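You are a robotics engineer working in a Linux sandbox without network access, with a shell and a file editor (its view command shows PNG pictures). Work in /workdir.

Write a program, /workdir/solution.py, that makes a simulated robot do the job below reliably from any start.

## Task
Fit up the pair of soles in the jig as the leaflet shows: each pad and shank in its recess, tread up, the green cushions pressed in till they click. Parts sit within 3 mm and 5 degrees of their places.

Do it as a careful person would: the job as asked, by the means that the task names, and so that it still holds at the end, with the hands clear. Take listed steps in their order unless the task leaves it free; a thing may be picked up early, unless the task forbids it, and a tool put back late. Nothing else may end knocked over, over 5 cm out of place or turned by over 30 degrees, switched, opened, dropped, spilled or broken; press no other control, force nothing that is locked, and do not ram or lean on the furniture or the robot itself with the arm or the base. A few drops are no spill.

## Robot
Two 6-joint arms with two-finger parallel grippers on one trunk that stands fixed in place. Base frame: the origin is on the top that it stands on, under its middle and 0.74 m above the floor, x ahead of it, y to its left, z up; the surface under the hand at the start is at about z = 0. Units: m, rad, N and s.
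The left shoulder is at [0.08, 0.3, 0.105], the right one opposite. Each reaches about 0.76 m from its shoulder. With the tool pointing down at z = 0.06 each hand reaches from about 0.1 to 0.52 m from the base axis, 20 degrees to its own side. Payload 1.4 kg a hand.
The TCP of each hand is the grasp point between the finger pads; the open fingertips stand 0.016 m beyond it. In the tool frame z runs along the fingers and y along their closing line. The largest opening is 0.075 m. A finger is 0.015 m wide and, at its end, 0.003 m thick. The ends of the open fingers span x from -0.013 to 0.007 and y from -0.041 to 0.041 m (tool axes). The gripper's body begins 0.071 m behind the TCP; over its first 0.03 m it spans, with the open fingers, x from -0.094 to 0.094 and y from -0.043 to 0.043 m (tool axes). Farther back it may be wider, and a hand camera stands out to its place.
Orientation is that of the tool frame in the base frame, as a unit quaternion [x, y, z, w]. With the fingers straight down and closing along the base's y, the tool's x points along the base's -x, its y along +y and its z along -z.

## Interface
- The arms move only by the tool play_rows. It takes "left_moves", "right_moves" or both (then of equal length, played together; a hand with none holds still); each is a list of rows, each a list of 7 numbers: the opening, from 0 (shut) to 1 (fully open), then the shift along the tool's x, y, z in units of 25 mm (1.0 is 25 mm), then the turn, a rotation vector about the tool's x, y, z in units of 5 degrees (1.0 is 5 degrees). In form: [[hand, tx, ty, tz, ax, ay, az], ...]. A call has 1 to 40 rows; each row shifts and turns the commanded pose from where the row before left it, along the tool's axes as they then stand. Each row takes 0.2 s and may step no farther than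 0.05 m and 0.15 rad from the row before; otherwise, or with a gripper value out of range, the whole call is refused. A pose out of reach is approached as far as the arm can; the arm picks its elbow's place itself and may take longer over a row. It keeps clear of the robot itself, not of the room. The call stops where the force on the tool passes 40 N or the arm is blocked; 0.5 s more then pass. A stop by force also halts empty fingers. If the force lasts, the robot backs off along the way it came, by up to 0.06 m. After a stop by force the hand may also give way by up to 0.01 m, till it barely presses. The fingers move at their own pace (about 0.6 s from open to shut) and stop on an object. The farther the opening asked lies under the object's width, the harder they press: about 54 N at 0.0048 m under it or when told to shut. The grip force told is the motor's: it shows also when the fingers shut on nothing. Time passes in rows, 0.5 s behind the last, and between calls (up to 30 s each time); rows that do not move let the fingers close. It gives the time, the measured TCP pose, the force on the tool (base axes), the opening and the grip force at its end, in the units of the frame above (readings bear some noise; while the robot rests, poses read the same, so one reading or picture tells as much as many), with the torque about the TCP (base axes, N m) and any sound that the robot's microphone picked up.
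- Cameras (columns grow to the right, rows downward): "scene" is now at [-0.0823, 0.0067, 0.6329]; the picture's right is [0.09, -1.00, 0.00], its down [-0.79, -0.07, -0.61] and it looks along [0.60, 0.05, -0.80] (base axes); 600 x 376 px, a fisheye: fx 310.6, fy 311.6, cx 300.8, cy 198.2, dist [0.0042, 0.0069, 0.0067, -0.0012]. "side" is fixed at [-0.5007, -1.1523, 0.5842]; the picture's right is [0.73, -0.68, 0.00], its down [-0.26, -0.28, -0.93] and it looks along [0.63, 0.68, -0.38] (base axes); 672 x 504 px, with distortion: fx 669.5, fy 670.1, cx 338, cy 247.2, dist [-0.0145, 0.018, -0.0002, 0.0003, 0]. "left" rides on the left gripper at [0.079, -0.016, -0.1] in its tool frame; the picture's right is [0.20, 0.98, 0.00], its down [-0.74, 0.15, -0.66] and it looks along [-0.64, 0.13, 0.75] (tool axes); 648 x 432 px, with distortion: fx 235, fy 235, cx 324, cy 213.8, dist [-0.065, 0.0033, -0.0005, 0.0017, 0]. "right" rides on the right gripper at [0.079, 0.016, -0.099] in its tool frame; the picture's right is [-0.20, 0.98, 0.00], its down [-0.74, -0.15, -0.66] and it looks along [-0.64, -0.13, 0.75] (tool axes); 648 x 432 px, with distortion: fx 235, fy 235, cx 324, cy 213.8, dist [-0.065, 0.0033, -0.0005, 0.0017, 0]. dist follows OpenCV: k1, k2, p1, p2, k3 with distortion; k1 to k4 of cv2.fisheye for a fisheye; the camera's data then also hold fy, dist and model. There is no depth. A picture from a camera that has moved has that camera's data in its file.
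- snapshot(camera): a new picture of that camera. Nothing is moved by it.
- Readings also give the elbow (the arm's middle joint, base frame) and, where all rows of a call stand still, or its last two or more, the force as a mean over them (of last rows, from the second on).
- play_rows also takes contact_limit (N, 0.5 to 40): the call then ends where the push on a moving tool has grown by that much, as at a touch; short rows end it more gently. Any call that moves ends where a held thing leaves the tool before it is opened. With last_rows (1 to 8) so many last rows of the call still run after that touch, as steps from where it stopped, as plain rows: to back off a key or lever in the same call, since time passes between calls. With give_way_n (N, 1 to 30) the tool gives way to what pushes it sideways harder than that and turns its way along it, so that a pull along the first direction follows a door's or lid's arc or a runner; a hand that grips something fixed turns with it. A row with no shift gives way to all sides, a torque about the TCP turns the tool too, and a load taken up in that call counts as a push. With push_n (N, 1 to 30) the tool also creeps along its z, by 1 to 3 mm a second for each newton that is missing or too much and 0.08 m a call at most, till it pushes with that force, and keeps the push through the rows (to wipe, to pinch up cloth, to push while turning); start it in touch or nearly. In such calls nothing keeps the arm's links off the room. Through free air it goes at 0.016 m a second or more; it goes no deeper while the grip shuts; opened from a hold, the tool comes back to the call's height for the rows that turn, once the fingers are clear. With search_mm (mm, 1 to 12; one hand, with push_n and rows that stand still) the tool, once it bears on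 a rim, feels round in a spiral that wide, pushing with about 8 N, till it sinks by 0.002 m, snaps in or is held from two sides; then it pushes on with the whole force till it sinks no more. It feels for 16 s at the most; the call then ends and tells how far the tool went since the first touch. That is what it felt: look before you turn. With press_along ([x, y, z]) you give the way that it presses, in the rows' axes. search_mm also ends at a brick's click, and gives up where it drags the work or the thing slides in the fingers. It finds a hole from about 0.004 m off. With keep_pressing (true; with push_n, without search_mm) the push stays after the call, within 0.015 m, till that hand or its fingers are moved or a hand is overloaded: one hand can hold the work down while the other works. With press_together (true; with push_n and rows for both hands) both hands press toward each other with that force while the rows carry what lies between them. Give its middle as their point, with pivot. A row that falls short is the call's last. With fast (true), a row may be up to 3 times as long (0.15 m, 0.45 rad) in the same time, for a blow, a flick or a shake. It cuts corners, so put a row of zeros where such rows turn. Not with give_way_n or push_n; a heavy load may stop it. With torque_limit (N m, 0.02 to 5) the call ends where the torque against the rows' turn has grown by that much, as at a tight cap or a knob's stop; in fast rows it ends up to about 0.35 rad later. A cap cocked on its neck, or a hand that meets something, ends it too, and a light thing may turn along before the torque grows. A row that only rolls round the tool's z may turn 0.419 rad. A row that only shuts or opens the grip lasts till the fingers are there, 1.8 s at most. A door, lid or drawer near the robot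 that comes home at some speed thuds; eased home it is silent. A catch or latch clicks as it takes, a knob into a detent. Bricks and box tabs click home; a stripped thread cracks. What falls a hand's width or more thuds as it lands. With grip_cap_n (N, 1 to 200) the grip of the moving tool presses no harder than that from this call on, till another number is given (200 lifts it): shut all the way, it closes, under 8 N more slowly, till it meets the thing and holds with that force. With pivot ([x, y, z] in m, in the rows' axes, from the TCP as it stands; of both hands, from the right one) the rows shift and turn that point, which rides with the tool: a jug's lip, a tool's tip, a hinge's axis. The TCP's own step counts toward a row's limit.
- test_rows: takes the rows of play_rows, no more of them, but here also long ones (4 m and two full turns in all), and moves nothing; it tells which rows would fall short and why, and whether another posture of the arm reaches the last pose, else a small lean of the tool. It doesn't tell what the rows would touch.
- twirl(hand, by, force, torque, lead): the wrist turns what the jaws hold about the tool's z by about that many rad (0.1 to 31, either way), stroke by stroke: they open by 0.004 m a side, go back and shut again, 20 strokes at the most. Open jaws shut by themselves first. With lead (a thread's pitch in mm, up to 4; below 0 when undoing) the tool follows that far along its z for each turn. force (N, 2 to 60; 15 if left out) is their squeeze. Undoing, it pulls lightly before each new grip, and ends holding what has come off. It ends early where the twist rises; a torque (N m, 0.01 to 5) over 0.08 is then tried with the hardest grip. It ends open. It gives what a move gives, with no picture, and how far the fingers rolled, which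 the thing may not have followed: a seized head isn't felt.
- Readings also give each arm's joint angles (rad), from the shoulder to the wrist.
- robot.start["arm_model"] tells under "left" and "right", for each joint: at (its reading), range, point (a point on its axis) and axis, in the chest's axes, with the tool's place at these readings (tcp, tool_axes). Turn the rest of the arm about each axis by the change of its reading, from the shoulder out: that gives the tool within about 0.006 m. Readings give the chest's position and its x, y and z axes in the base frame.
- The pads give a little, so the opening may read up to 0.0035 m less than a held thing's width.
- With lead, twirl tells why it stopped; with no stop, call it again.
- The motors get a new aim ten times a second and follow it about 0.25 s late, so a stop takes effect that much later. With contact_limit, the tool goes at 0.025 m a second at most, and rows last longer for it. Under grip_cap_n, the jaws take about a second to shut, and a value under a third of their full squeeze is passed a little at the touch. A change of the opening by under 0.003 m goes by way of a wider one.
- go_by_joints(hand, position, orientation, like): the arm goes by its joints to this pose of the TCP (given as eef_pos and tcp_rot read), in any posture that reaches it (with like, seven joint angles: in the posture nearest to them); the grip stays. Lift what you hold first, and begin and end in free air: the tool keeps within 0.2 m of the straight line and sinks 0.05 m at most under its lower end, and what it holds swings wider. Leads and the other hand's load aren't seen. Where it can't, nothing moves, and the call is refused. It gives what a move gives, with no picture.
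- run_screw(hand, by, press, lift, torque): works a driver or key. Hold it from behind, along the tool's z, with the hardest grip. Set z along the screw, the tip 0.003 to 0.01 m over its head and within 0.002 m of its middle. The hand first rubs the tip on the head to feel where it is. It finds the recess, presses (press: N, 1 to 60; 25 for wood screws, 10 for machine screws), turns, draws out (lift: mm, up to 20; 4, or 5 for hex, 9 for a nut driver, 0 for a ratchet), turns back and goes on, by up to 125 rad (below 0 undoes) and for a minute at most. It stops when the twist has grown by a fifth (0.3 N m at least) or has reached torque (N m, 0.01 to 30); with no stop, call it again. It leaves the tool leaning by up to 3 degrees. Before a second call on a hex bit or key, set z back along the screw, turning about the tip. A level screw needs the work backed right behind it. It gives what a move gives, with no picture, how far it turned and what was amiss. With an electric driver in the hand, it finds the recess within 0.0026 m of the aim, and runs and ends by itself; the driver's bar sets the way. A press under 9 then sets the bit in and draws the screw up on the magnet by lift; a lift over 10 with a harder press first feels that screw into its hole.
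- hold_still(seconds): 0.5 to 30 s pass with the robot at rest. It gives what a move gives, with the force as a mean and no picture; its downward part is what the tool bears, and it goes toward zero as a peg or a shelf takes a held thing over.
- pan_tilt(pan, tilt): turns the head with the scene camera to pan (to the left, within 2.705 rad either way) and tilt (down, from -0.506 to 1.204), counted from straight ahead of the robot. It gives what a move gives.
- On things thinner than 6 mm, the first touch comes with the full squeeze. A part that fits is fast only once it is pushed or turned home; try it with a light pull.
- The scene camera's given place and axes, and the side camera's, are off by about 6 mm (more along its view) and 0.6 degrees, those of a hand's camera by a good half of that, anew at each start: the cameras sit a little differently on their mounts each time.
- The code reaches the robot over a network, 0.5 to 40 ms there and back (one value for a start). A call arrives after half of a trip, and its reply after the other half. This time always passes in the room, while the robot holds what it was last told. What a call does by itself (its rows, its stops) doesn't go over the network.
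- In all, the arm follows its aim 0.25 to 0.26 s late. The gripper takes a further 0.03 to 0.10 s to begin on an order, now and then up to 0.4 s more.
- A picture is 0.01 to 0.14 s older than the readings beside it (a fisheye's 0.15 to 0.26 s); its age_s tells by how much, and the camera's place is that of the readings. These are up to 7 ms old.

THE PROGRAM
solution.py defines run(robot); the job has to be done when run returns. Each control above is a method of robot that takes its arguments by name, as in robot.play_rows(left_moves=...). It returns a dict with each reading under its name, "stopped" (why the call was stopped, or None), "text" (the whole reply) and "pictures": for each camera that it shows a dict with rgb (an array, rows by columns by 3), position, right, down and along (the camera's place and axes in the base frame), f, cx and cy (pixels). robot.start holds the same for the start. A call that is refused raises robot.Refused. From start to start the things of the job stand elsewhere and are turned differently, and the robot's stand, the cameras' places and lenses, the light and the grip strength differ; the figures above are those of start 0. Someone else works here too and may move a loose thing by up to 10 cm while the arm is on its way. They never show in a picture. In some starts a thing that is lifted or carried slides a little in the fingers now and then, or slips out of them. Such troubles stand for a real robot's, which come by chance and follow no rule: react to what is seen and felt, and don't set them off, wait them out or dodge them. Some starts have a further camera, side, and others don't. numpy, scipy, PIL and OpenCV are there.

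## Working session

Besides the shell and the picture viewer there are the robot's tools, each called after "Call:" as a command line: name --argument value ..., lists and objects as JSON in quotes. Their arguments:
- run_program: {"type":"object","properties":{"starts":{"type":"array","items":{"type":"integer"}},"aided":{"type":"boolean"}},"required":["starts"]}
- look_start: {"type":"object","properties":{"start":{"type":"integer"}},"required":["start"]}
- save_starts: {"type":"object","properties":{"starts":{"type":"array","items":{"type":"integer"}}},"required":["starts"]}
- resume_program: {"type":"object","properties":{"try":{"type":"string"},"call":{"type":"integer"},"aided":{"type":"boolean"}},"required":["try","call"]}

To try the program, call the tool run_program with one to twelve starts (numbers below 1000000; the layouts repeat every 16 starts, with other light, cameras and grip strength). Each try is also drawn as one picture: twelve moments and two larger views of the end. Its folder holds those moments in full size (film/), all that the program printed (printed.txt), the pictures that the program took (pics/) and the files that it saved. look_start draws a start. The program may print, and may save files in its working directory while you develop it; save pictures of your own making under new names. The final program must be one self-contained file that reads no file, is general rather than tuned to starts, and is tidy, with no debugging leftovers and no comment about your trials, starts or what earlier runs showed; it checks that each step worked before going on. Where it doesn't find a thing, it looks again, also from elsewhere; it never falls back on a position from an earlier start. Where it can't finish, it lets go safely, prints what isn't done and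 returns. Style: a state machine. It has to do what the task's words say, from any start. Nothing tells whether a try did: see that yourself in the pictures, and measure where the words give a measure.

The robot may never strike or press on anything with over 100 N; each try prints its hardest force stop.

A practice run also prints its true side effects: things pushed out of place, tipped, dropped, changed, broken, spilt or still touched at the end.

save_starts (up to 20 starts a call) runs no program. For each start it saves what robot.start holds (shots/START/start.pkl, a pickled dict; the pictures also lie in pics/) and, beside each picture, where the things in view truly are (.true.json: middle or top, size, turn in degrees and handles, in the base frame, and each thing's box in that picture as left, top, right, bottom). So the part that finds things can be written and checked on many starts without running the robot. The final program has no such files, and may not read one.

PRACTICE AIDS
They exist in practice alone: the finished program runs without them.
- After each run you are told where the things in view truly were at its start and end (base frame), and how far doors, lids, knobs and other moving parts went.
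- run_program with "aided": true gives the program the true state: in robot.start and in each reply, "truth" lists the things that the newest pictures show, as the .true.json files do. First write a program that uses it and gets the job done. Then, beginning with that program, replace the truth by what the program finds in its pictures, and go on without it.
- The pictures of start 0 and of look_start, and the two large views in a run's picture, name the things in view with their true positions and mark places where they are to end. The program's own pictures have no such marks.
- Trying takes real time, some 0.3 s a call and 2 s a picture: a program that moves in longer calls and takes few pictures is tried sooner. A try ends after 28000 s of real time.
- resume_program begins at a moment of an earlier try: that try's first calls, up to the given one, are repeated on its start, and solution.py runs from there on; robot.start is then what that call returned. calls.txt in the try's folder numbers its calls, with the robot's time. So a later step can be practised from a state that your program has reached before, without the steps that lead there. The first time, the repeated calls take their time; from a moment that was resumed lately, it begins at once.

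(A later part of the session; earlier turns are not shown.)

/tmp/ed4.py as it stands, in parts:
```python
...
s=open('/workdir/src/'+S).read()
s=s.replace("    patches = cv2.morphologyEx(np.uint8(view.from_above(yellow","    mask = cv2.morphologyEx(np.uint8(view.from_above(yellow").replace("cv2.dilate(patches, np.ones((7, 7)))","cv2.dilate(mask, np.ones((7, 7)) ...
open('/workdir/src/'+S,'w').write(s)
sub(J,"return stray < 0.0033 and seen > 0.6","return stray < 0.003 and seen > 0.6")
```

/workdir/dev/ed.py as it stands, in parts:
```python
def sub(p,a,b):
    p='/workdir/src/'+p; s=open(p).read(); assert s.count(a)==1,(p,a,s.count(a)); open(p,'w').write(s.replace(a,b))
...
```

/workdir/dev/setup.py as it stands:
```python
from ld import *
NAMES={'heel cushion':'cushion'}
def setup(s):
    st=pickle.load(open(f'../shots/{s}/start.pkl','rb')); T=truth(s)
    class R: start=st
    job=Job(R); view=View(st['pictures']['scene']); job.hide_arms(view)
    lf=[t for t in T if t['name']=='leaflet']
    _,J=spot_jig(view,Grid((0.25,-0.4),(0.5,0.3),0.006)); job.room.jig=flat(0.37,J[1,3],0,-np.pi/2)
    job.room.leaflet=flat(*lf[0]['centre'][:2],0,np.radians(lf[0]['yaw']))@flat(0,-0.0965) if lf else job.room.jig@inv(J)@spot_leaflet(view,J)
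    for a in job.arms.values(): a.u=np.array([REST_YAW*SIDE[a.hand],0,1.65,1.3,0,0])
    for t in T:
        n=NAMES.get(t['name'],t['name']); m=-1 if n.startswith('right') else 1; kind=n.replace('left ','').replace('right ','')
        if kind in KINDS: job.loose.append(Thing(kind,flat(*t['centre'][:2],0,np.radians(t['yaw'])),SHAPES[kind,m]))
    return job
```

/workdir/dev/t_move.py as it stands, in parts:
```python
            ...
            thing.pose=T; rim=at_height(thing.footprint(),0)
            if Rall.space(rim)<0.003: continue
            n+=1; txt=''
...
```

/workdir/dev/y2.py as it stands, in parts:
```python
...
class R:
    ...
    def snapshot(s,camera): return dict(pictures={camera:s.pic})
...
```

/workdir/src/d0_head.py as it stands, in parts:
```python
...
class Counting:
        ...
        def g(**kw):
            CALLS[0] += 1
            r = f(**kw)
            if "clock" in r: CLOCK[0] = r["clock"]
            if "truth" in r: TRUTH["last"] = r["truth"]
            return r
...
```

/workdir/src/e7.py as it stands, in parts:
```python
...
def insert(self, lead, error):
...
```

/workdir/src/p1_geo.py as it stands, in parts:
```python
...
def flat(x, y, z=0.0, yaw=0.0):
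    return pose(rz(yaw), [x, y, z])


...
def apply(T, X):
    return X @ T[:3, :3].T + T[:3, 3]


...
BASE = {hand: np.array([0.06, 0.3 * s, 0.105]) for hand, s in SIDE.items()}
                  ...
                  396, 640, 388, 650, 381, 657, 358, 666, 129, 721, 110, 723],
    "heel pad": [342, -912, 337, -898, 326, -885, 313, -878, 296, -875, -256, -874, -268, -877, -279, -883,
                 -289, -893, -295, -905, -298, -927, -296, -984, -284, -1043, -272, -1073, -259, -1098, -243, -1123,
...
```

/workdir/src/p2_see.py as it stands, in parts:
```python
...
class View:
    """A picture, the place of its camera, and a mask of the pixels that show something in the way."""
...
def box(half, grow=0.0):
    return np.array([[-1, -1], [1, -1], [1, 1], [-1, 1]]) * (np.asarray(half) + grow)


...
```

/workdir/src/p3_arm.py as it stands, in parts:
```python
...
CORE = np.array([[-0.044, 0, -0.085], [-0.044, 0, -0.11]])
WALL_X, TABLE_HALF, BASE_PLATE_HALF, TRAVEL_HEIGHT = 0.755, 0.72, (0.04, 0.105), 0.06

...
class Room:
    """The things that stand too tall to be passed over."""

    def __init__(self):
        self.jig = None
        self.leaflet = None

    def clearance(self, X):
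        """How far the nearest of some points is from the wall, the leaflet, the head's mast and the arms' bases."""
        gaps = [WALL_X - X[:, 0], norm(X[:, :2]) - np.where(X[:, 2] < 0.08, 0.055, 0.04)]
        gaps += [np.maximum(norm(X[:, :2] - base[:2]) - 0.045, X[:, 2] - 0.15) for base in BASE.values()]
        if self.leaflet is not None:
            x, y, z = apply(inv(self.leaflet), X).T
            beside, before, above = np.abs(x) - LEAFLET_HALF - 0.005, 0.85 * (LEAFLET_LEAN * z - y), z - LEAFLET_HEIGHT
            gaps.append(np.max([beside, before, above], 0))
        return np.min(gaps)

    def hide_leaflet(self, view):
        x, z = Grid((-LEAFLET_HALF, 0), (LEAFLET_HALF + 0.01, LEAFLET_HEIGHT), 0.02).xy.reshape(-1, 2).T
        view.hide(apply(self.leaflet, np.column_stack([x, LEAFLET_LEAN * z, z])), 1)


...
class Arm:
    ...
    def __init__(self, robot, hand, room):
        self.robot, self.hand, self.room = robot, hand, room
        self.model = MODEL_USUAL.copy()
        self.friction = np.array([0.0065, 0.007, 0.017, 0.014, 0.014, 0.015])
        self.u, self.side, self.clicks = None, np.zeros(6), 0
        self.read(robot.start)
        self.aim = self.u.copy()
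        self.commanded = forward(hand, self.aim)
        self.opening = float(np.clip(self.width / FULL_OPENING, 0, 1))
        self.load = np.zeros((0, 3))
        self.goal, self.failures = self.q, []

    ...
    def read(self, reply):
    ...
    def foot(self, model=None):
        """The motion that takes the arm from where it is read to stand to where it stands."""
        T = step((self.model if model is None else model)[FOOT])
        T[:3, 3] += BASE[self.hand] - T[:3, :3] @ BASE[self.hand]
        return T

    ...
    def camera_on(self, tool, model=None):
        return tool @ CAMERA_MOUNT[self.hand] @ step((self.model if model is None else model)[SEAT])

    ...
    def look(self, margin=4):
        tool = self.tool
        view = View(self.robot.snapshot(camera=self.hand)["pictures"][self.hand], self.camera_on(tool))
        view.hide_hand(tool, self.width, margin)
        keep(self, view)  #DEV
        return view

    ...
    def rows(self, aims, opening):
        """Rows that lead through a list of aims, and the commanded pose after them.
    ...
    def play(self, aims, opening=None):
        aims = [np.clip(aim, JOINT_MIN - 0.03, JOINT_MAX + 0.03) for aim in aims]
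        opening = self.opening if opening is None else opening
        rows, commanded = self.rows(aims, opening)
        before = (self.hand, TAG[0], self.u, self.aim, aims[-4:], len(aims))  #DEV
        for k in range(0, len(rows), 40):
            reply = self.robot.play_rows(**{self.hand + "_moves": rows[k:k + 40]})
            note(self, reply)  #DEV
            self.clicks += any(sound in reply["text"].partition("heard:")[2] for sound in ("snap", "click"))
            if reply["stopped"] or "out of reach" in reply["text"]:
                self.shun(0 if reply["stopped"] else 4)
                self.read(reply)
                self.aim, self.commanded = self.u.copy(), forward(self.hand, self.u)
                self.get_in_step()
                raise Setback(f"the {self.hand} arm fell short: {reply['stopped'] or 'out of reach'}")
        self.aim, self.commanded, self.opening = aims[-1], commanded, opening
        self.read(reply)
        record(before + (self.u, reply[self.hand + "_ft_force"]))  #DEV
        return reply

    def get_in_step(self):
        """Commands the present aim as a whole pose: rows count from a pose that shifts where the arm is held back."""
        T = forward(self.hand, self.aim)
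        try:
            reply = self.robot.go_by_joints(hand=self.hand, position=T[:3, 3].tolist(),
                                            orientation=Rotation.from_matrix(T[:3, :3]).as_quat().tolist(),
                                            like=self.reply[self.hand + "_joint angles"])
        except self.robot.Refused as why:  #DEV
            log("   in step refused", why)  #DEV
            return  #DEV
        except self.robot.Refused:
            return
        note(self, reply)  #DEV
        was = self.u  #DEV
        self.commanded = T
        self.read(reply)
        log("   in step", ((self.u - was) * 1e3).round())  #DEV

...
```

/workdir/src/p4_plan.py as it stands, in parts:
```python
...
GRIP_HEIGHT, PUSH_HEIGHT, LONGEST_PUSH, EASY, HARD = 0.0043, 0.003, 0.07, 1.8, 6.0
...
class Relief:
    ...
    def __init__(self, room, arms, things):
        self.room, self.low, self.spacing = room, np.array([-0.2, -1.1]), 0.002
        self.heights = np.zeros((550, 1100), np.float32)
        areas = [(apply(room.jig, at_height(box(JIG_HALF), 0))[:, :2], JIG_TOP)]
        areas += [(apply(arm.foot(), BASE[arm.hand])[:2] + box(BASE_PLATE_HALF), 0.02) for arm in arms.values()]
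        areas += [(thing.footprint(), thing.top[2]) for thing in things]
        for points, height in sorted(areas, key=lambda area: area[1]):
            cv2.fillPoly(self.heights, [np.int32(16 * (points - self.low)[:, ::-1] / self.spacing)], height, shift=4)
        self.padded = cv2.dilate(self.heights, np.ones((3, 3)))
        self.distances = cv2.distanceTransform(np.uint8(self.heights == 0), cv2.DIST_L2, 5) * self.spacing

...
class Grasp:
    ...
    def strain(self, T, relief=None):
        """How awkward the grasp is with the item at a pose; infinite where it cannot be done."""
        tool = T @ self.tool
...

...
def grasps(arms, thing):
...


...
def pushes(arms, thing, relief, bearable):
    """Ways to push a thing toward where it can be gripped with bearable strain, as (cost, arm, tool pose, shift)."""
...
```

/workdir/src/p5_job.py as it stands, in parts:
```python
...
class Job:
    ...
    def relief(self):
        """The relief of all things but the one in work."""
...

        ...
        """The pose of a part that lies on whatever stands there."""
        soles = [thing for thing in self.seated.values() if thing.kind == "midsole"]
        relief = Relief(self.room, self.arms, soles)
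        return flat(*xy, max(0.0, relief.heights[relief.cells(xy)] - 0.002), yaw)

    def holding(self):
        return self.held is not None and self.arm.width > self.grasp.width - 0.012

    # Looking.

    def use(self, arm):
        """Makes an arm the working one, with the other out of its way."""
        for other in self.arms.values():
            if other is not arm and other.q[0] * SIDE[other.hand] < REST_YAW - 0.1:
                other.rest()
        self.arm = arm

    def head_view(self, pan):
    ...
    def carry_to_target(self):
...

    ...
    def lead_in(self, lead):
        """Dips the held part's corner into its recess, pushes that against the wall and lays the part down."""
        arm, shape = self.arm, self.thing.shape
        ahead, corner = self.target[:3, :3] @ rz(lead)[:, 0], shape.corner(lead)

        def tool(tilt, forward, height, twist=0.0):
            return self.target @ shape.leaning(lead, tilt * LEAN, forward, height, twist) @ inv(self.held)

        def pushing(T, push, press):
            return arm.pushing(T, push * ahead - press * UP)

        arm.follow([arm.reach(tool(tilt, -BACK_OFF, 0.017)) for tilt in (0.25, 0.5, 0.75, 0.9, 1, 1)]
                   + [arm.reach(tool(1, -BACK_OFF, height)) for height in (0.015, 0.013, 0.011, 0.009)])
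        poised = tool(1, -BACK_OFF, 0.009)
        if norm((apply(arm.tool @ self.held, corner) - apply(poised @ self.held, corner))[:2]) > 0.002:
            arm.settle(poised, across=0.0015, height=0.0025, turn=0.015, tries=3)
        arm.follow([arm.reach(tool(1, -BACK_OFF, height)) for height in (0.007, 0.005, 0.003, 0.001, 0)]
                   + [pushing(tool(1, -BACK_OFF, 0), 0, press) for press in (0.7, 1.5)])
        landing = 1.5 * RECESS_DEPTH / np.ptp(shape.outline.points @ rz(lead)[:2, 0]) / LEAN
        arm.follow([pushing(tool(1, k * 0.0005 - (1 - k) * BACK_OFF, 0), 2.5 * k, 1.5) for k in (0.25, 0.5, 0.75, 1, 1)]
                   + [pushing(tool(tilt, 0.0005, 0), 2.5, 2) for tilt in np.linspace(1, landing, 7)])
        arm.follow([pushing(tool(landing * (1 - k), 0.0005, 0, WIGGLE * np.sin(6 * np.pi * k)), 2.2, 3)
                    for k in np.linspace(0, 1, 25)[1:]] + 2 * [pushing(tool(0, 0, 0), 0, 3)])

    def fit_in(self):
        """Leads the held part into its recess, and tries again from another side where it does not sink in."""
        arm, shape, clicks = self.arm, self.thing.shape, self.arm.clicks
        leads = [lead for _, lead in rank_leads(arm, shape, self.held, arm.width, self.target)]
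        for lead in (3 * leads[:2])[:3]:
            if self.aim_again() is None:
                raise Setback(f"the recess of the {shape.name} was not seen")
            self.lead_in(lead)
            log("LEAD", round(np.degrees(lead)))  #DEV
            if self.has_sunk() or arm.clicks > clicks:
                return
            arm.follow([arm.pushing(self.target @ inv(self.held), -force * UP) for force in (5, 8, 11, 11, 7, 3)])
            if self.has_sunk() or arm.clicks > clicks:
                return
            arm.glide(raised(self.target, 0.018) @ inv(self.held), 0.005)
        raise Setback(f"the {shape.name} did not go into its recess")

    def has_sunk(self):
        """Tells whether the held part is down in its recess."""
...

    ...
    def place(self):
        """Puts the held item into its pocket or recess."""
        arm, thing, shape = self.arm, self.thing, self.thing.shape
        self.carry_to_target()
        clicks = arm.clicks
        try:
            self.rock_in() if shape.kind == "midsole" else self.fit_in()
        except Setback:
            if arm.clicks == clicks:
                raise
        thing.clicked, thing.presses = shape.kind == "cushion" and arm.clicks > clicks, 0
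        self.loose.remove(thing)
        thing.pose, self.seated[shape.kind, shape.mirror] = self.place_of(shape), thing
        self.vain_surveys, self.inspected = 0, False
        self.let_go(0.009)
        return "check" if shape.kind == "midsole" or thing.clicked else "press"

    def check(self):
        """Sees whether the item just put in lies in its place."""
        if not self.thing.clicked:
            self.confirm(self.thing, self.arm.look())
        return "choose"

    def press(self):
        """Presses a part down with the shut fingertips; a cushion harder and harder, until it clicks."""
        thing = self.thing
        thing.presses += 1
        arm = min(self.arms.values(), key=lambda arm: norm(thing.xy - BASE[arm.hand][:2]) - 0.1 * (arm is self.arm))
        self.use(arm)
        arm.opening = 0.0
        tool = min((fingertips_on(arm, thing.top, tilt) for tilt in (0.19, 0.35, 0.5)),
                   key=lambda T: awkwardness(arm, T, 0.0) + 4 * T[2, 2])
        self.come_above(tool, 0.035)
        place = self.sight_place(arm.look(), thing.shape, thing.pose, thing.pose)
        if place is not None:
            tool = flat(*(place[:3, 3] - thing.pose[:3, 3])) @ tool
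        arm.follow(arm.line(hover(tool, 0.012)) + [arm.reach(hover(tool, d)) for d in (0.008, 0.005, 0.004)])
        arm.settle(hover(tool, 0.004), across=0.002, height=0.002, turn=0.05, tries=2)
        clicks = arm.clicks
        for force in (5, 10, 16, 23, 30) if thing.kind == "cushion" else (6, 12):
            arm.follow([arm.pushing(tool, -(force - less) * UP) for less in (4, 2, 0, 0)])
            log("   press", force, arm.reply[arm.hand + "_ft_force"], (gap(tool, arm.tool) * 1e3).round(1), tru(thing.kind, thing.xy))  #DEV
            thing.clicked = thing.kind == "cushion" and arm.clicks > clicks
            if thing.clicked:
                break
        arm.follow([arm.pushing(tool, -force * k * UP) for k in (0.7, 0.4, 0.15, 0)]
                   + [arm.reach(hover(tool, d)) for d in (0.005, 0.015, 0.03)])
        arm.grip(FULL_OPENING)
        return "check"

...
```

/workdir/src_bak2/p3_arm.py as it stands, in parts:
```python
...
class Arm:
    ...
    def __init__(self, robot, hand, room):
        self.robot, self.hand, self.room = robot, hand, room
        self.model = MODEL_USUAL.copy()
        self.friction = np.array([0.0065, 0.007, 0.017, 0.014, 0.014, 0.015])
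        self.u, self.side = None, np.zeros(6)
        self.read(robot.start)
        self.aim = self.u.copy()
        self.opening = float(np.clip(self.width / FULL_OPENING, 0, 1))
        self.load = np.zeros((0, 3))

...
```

View /tmp/m206b.png

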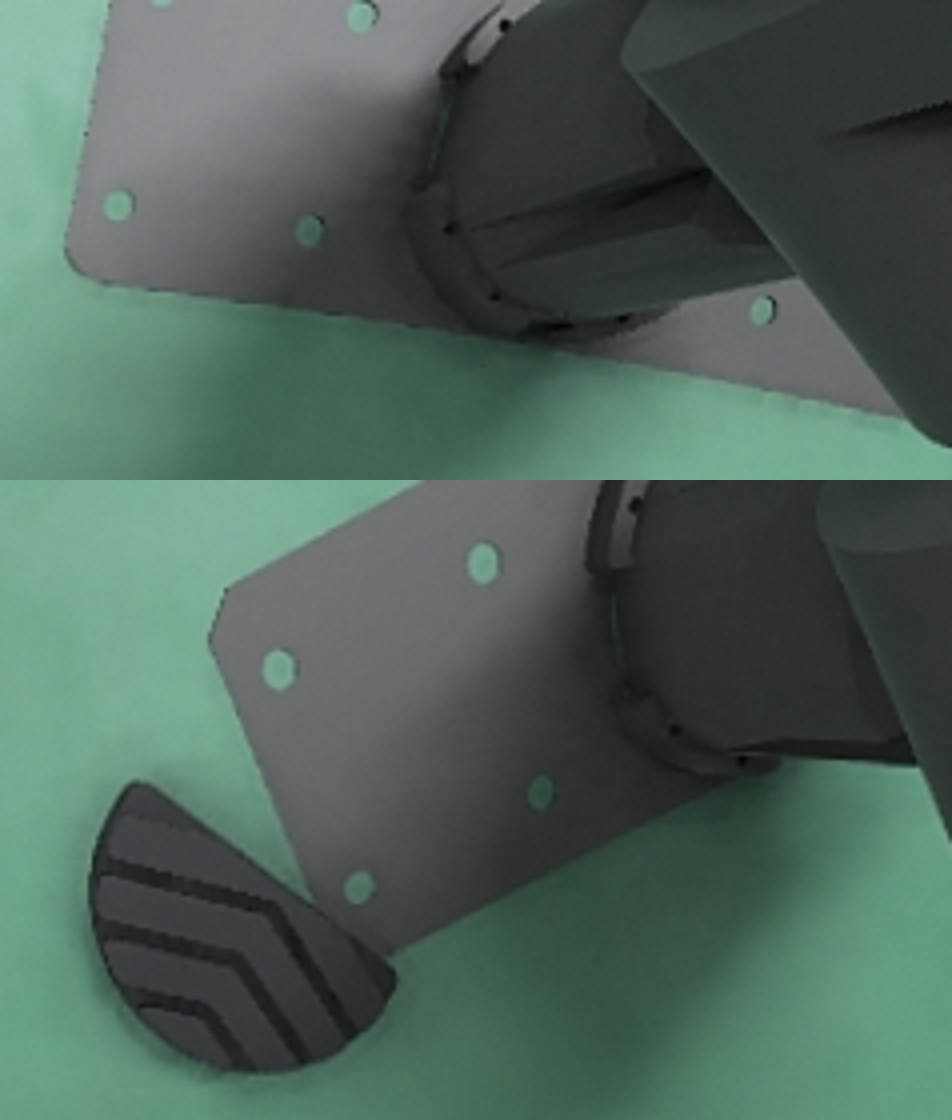

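```bash
cd /workdir && cat > dev/w37.py <<'EOF'
from setup import *
import ld
ld.log=lambda *a:None
src=open('/workdir/src/p4_plan.py').read()
for h in ('0.02','0.002'):
    exec(src.replace('box(BASE_PLATE_HALF), 0.02)','box(BASE_PLATE_HALF), %s)'%h),ld.__dict__)
    job=setup(14); thing=[t for t in job.loose if t.kind=='heel pad'][1]
    job.loose=[t for t in job.loose if t.kind!='midsole']; job.thing=thing
    for yaw in (25,32,40):
        thing.pose=flat(0.079,0.179,0,np.radians(yaw)); R=job.relief()
        G=[g for g in ld.grasps(job.arms,thing) if np.isfinite(g.strain(thing.pose,R))]
        print(h,yaw,'grasps',[(g.arm.hand,round(np.degrees(g.tilt)),round(g.strain(thing.pose,R),1)) for g in G][:6])
        for b in (EASY,HARD):
            t0=time.time(); o=ld.pushes(job.arms,thing,R,b); print('   ',b,len(o),round(time.time()-t0,1),[(round(c,1),a.hand,s.round(3)) for c,a,t,s in o[:3]])
EOF
cd dev && python3 w37.py
```

```text
0.02 25 grasps []
    1.8 0 10.7 []
    6.0 0 54.4 []
0.02 32 grasps []
    1.8 0 7.2 []
    6.0 0 31.9 []
0.02 40 grasps []
    1.8 0 3.6 []
    6.0 0 17.6 []
0.002 25 grasps [('left', 0, np.float64(1.3)), ('left', 0, np.float64(2.3)), ('left', 10, np.float64(1.4)), ('left', 10, np.float64(2.7)), ('left', 20, np.float64(1.5)), ('left', 20, np.float64(3.0))]
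    1.8 37 5.6 [(np.float64(1.4), 'left', array([ 0.064, -0.017,  0.   ])), (np.float64(1.4), 'left', array([ 0.064, -0.017,  0.   ])), (np.float64(1.4), 'left', array([ 0.064, -0.017,  0.   ]))]
    6.0 232 33.4 [(np.float64(0.9), 'left', array([ 0.044, -0.012,  0.   ])), (np.float64(1.1), 'left', array([ 0.044, -0.012,  0.   ])), (np.float64(1.1), 'left', array([ 0.044, -0.012,  0.   ]))]
0.002 32 grasps [('left', 0, np.float64(1.2)), ('left', 10, np.float64(1.4)), ('left', 10, np.float64(2.4)), ('left', 20, np.float64(1.7)), ('left', 20, np.float64(2.6)), ('left', 30, np.float64(2.2))]
    1.8 4 4.4 [(np.float64(2.3), 'left', array([ 0.053, -0.031,  0.   ])), (np.float64(2.9), 'left', array([ 0.049, -0.029,  0.   ])), (np.float64(2.9), 'left', array([ 0.049, -0.029,  0.   ]))]
    6.0 60 26.0 [(np.float64(1.8), 'left', array([ 0.036, -0.021,  0.   ])), (np.float64(2.0), 'left', array([ 0.036, -0.021,  0.   ])), (np.float64(2.0), 'left', array([ 0.036, -0.021,  0.   ]))]
0.002 40 grasps [('left', 0, np.float64(2.3)), ('left', 10, np.float64(2.4)), ('left', 20, np.float64(1.9)), ('left', 20, np.float64(2.5)), ('left', 30, np.float64(2.8))]
    1.8 0 3.4 []
    6.0 16 21.7 [(np.float64(2.2), 'left', array([ 0.029, -0.029,  0.   ])), (np.float64(2.2), 'left', array([ 0.026, -0.026,  0.   ])), (np.float64(2.3), 'left', array([ 0.026, -0.026,  0.   ]))]
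```

```bash
cd /workdir && cat dev/ed.py && cat > /tmp/e1.py <<'EOF'
import sys; sys.path.insert(0,'/workdir/dev')
from ed import *
sub(A,"WALL_X, TABLE_HALF, BASE_PLATE_HALF, TRAVEL_HEIGHT = 0.755, 0.72, (0.04, 0.105), 0.06",
      "WALL_X, TABLE_HALF, BASE_PLATE_HALF, BASE_PLATE_TOP, TRAVEL_HEIGHT = 0.755, 0.72, (0.04, 0.105), 0.0015, 0.06")
sub(P,"""        areas += [(apply(arm.foot(), BASE[arm.hand])[:2] + box(BASE_PLATE_HALF), 0.02) for arm in arms.values()]
""","""        feet = [apply(arm.foot(), BASE[arm.hand])[:2] for arm in arms.values()]
        areas += [(foot + box(BASE_PLATE_HALF), BASE_PLATE_TOP) for foot in feet]
""")
EOF
python3 /tmp/e1.py; grep -c . runs/0[2-3]*/printed.txt | wc -l; grep -H "left the tool\|no longer in the fingers" runs/*/printed.txt | cut -c1-150
```

```text
def sub(p,a,b):
    p='/workdir/src/'+p; s=open(p).read(); assert s.count(a)==1,(p,a,s.count(a)); open(p,'w').write(s.replace(a,b))
def between(p,a,b,new):
    p='/workdir/src/'+p; s=open(p).read(); assert s.count(a)==1,(p,a,s.count(a)); i=s.index(a); j=s.index(b,i) if b else len(s); open(p,'w').write(s[:i]+new+s[j:])
G,S,A,P,J='p1_geo.py','p2_see.py','p3_arm.py','p4_plan.py','p5_job.py'
77
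runs/024_start41/printed.txt:place: the right arm fell short: stopped in row 4 (right hand): the held thing left the tool; the commanded pose is now t
runs/031_start103/printed.txt:recover: the right arm fell short: stopped in row 1 (right hand): the held thing left the tool; the commanded pose is no
runs/031_start106/printed.txt:set_down: the left arm fell short: stopped in row 12 (left hand): the held thing left the tool; the commanded pose is no
runs/034_start200/printed.txt:set_down: the right arm fell short: stopped in row 1 (right hand): the held thing left the tool; the commanded pose is n
```

```bash
cd /workdir && cat > /tmp/e2.py <<'EOF'
import sys; sys.path.insert(0,'/workdir/dev')
from ed import *
sub(A,'''    """The things that stand too tall to be passed over."""

    def __init__(self):
        self.jig = None
        self.leaflet = None
''','''    """The things that stand too tall to be passed over, and whether a click has been heard."""

    def __init__(self):
        self.jig = self.leaflet = None
        self.clicked = False

    def listen(self, reply):
        self.clicked |= any(sound in reply["text"].partition("heard:")[2] for sound in ("snap", "click"))
        return reply
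''')
sub(A,"self.u, self.side, self.clicks = None, np.zeros(6), 0","self.u, self.side = None, np.zeros(6)")
sub(A,'''        tool = self.tool
        view = View(self.robot.snapshot(camera=self.hand)["pictures"][self.hand], self.camera_on(tool))
''','''        tool, reply = self.tool, self.room.listen(self.robot.snapshot(camera=self.hand))
        view = View(reply["pictures"][self.hand], self.camera_on(tool))
''')
sub(A,'''            reply = self.robot.play_rows(**{self.hand + "_moves": rows[k:k + 40]})
''','''            reply = self.room.listen(self.robot.play_rows(**{self.hand + "_moves": rows[k:k + 40]}))
''')
sub(A,'''            self.clicks += any(sound in reply["text"].partition("heard:")[2] for sound in ("snap", "click"))
''','')
sub(A,'''        self.commanded = T
        self.read(reply)
''','''        self.commanded = T
        self.read(self.room.listen(reply))
''')
sub(J,'''    # Looking.
''','''    def has_clicked(self):
        """Notes and tells whether the item is a cushion that has clicked since it was brought over its place."""
        self.thing.clicked = self.thing.kind == "cushion" and self.room.clicked
        return self.thing.clicked

    # Looking.
''')
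sub(J,"        arm, shape, clicks = self.arm, self.thing.shape, self.arm.clicks\n","        arm, shape = self.arm, self.thing.shape\n")
s=open('/workdir/src/p5_job.py').read(); s=s.replace("if self.has_sunk() or arm.clicks > clicks:","if self.has_sunk() or self.has_clicked():"); open('/workdir/src/p5_job.py','w').write(s)
sub(J,'''        arm, thing, shape = self.arm, self.thing, self.thing.shape
        self.carry_to_target()
        clicks = arm.clicks
''','''        thing, shape = self.thing, self.thing.shape
        self.carry_to_target()
        self.room.clicked, thing.presses = False, 0
''')
sub(J,'''            if arm.clicks == clicks:
                raise
        thing.clicked, thing.presses = shape.kind == "cushion" and arm.clicks > clicks, 0
''','''            if not self.has_clicked():
                raise
''')
sub(J,'''return "check" if shape.kind == "midsole" or thing.clicked else "press"''','''return "check" if shape.kind == "midsole" or self.has_clicked() else "press"''')
sub(J,'''        if not self.thing.clicked:
            self.confirm''','''        if not self.has_clicked():
            self.confirm''')
sub(J,'''        clicks = arm.clicks
        for force''','''        for force''')
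sub(J,'''            thing.clicked = thing.kind == "cushion" and arm.clicks > clicks
            if thing.clicked:
''','''            if self.has_clicked():
''')
EOF
python3 /tmp/e2.py; grep -n "click" src/p*.py | cut -c1-150
cd dev && sed -i 's/if Rall.space(rim)<0.003: continue/if Rall.padded[Rall.cells(rim)].max()>0.003 or job.room.clearance(rim)<0.003 or rim[:,0].min()<0: continue/' t_move.py
(OMP_NUM_THREADS=1 python3 t_move.py 11 4 0 1 2 3 4 5 6 7 > /tmp/mc1.txt 2>&1 &) ; (OMP_NUM_THREADS=1 python3 t_move.py 12 4 8 9 10 11 12 13 14 15 > /tmp/mc2.txt 2>&1 &) ; sleep 540; cat /tmp/mc1.txt /tmp/mc2.txt
```

```text
src/p3_arm.py:28:    """The things that stand too tall to be passed over, and whether a click has been heard."""
src/p3_arm.py:32:        self.clicked = False
src/p3_arm.py:35:        self.clicked |= any(sound in reply["text"].partition("heard:")[2] for sound in ("snap", "click"))
src/p4_plan.py:16:        self.support, self.clicked = 0.0, False
src/p5_job.py:84:    def has_clicked(self):
src/p5_job.py:85:        """Notes and tells whether the item is a cushion that has clicked since it was brought over its place."""
src/p5_job.py:86:        self.thing.clicked = self.thing.kind == "cushion" and self.room.clicked
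src/p5_job.py:87:        return self.thing.clicked
src/p5_job.py:339:            if self.has_sunk() or self.has_clicked():
src/p5_job.py:342:            if self.has_sunk() or self.has_clicked():
src/p5_job.py:403:            if thing.kind == "cushion" and not thing.clicked and thing.presses < 3:
src/p5_job.py:579:        self.room.clicked, thing.presses = False, 0
src/p5_job.py:583:            if not self.has_clicked():
src/p5_job.py:589:        return "check" if shape.kind == "midsole" or self.has_clicked() else "press"
src/p5_job.py:593:        if not self.has_clicked():
src/p5_job.py:598:        """Presses a part down with the shut fingertips; a cushion harder and harder, until it clicks."""
src/p5_job.py:615:            if self.has_clicked():
src/p5_job.py:654:        undone += [f"{thing.shape.name} not clicked in" for thing in self.seated.values()
src/p5_job.py:655:                   if thing.kind == "cushion" and not thing.clicked]
0 right toe pad from [0.12 0.18] to [0.064 0.193] yaw 73.0 after 0 pushes at [0.064 0.193] r 0.107 space 0.000
layout 0 n 38 pushed 3 bad 1
1 right inner pad from [0.15 0.26] to [0.08  0.215] yaw -121.0 after 0 pushes at [0.08  0.215] r 0.087 space 0.000
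layout 1 n 72 pushed 3 bad 2
2 left heel pad from [ 0.64 -0.41] to [ 0.716 -0.341] yaw -111.0 after 0 pushes at [ 0.716 -0.341] r 0.657 space 0.012
layout 2 n 110 pushed 8 bad 3
3 left outer pad from [0.68 0.46] to [0.681 0.36 ] yaw 88.0 after 0 pushes at [0.681 0.36 ] r 0.624 space 0.010
layout 3 n 151 pushed 8 bad 4
layout 4 n 199 pushed 11 bad 4
layout 5 n 240 pushed 13 bad 4
6 left heel pad from [ 0.63 -0.67] to [ 0.668 -0.723] yaw -135.0 after 0 pushes at [ 0.668 -0.723] r 0.741 space 0.053
layout 6 n 280 pushed 16 bad 5
layout 7 n 322 pushed 19 bad 5
layout 8 n 35 pushed 3 bad 0
layout 9 n 80 pushed 12 bad 0
10 left cushion from [0.18 0.23] to [0.083 0.241] yaw 43.0 after 0 pushes at [0.083 0.241] r 0.063 space 0.000
10 left cushion from [ 0.11 -0.43] to [ 0.031 -0.369] yaw -109.0 after 0 pushes at [ 0.031 -0.369] r 0.074 space 0.000
layout 10 n 123 pushed 13 bad 2
11 left shank from [ 0.09 -0.16] to [ 0.116 -0.249] yaw 2.0 after 0 pushes at [ 0.116 -0.249] r 0.076 space 0.002
layout 11 n 154 pushed 15 bad 3
12 left shank from [ 0.64 -0.71] to [ 0.653 -0.794] yaw -66.0 after 0 pushes at [ 0.653 -0.794] r 0.772 space 0.077
12 left shank from [ 0.64 -0.71] to [ 0.671 -0.772] yaw -70.0 after 0 pushes at [ 0.671 -0.772] r 0.772 space 0.059
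12 left shank from [ 0.64 -0.71] to [ 0.691 -0.672] yaw -66.0 after 0 pushes at [ 0.691 -0.672] r 0.732 space 0.040
layout 12 n 193 pushed 17 bad 6
layout 13 n 234 pushed 19 bad 6
layout 14 n 273 pushed 20 bad 6
15 left heel pad from [0.18 0.31] to [0.116 0.358] yaw 155.0 after 0 pushes at [0.116 0.358] r 0.080 space 0.000
layout 15 n 314 pushed 21 bad 7
```

```bash
cd /workdir; cat /tmp/mc1.txt /tmp/mc2.txt | grep -c from; ps aux | grep t_move | head -3; grep -n "BASE_PLATE_TOP\|def listen\|def has_clicked" src/p*.py | cut -c1-140; cmp solution.py solution_034.py && echo same; cat build.sh
```

```text
12
agent    12054  0.0  0.0   4320  2684 ?        S    10:08   0:00 grep t_move
src/p3_arm.py:10:WALL_X, TABLE_HALF, BASE_PLATE_HALF, BASE_PLATE_TOP, TRAVEL_HEIGHT = 0.755, 0.72, (0.04, 0.105), 0.0015, 0.06
src/p3_arm.py:34:    def listen(self, reply):
src/p4_plan.py:45:        areas += [(foot + box(BASE_PLATE_HALF), BASE_PLATE_TOP) for foot in feet]
src/p5_job.py:84:    def has_clicked(self):
same
#!/bin/bash
# usage: build.sh TAIL [run call]   |   build.sh final
cd /workdir/src
if [ "$1" = final ]; then cat p[0-9]*.py | grep -v '#DEV' > ../solution.py
else cat p[0-9]*.py d0_head.py "$1" > ../solution.py
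  if [ -n "$2" ]; then echo "RESUME = ('$2', $3)" >> ../solution.py; else echo "RESUME = None" >> ../solution.py; fi
fi
python -c "compile(open('/workdir/solution.py').read(),'s','exec')" && wc -l ../solution.py
```

```bash
cd /workdir && cp -r src src_bak9 && ./build.sh e8.py && cat src/e8.py
```

```text
2234 ../solution.py
def run(robot):
    robot = Counting(robot)
    if RESUME:
        job, state = restore(robot, *RESUME)
        fresh = Job(robot)
        for k, v in fresh.__dict__.items(): job.__dict__.setdefault(k, v)
        for t in job.loose + list(job.seated.values()): [t.__dict__.setdefault(k, v) for k, v in Thing("shank", None).__dict__.items()]
        if job.head_seat is not None: job.calibrated = True
        job.run("plan" if state == "pick" else state)
    else:
        Job(robot).run()
```

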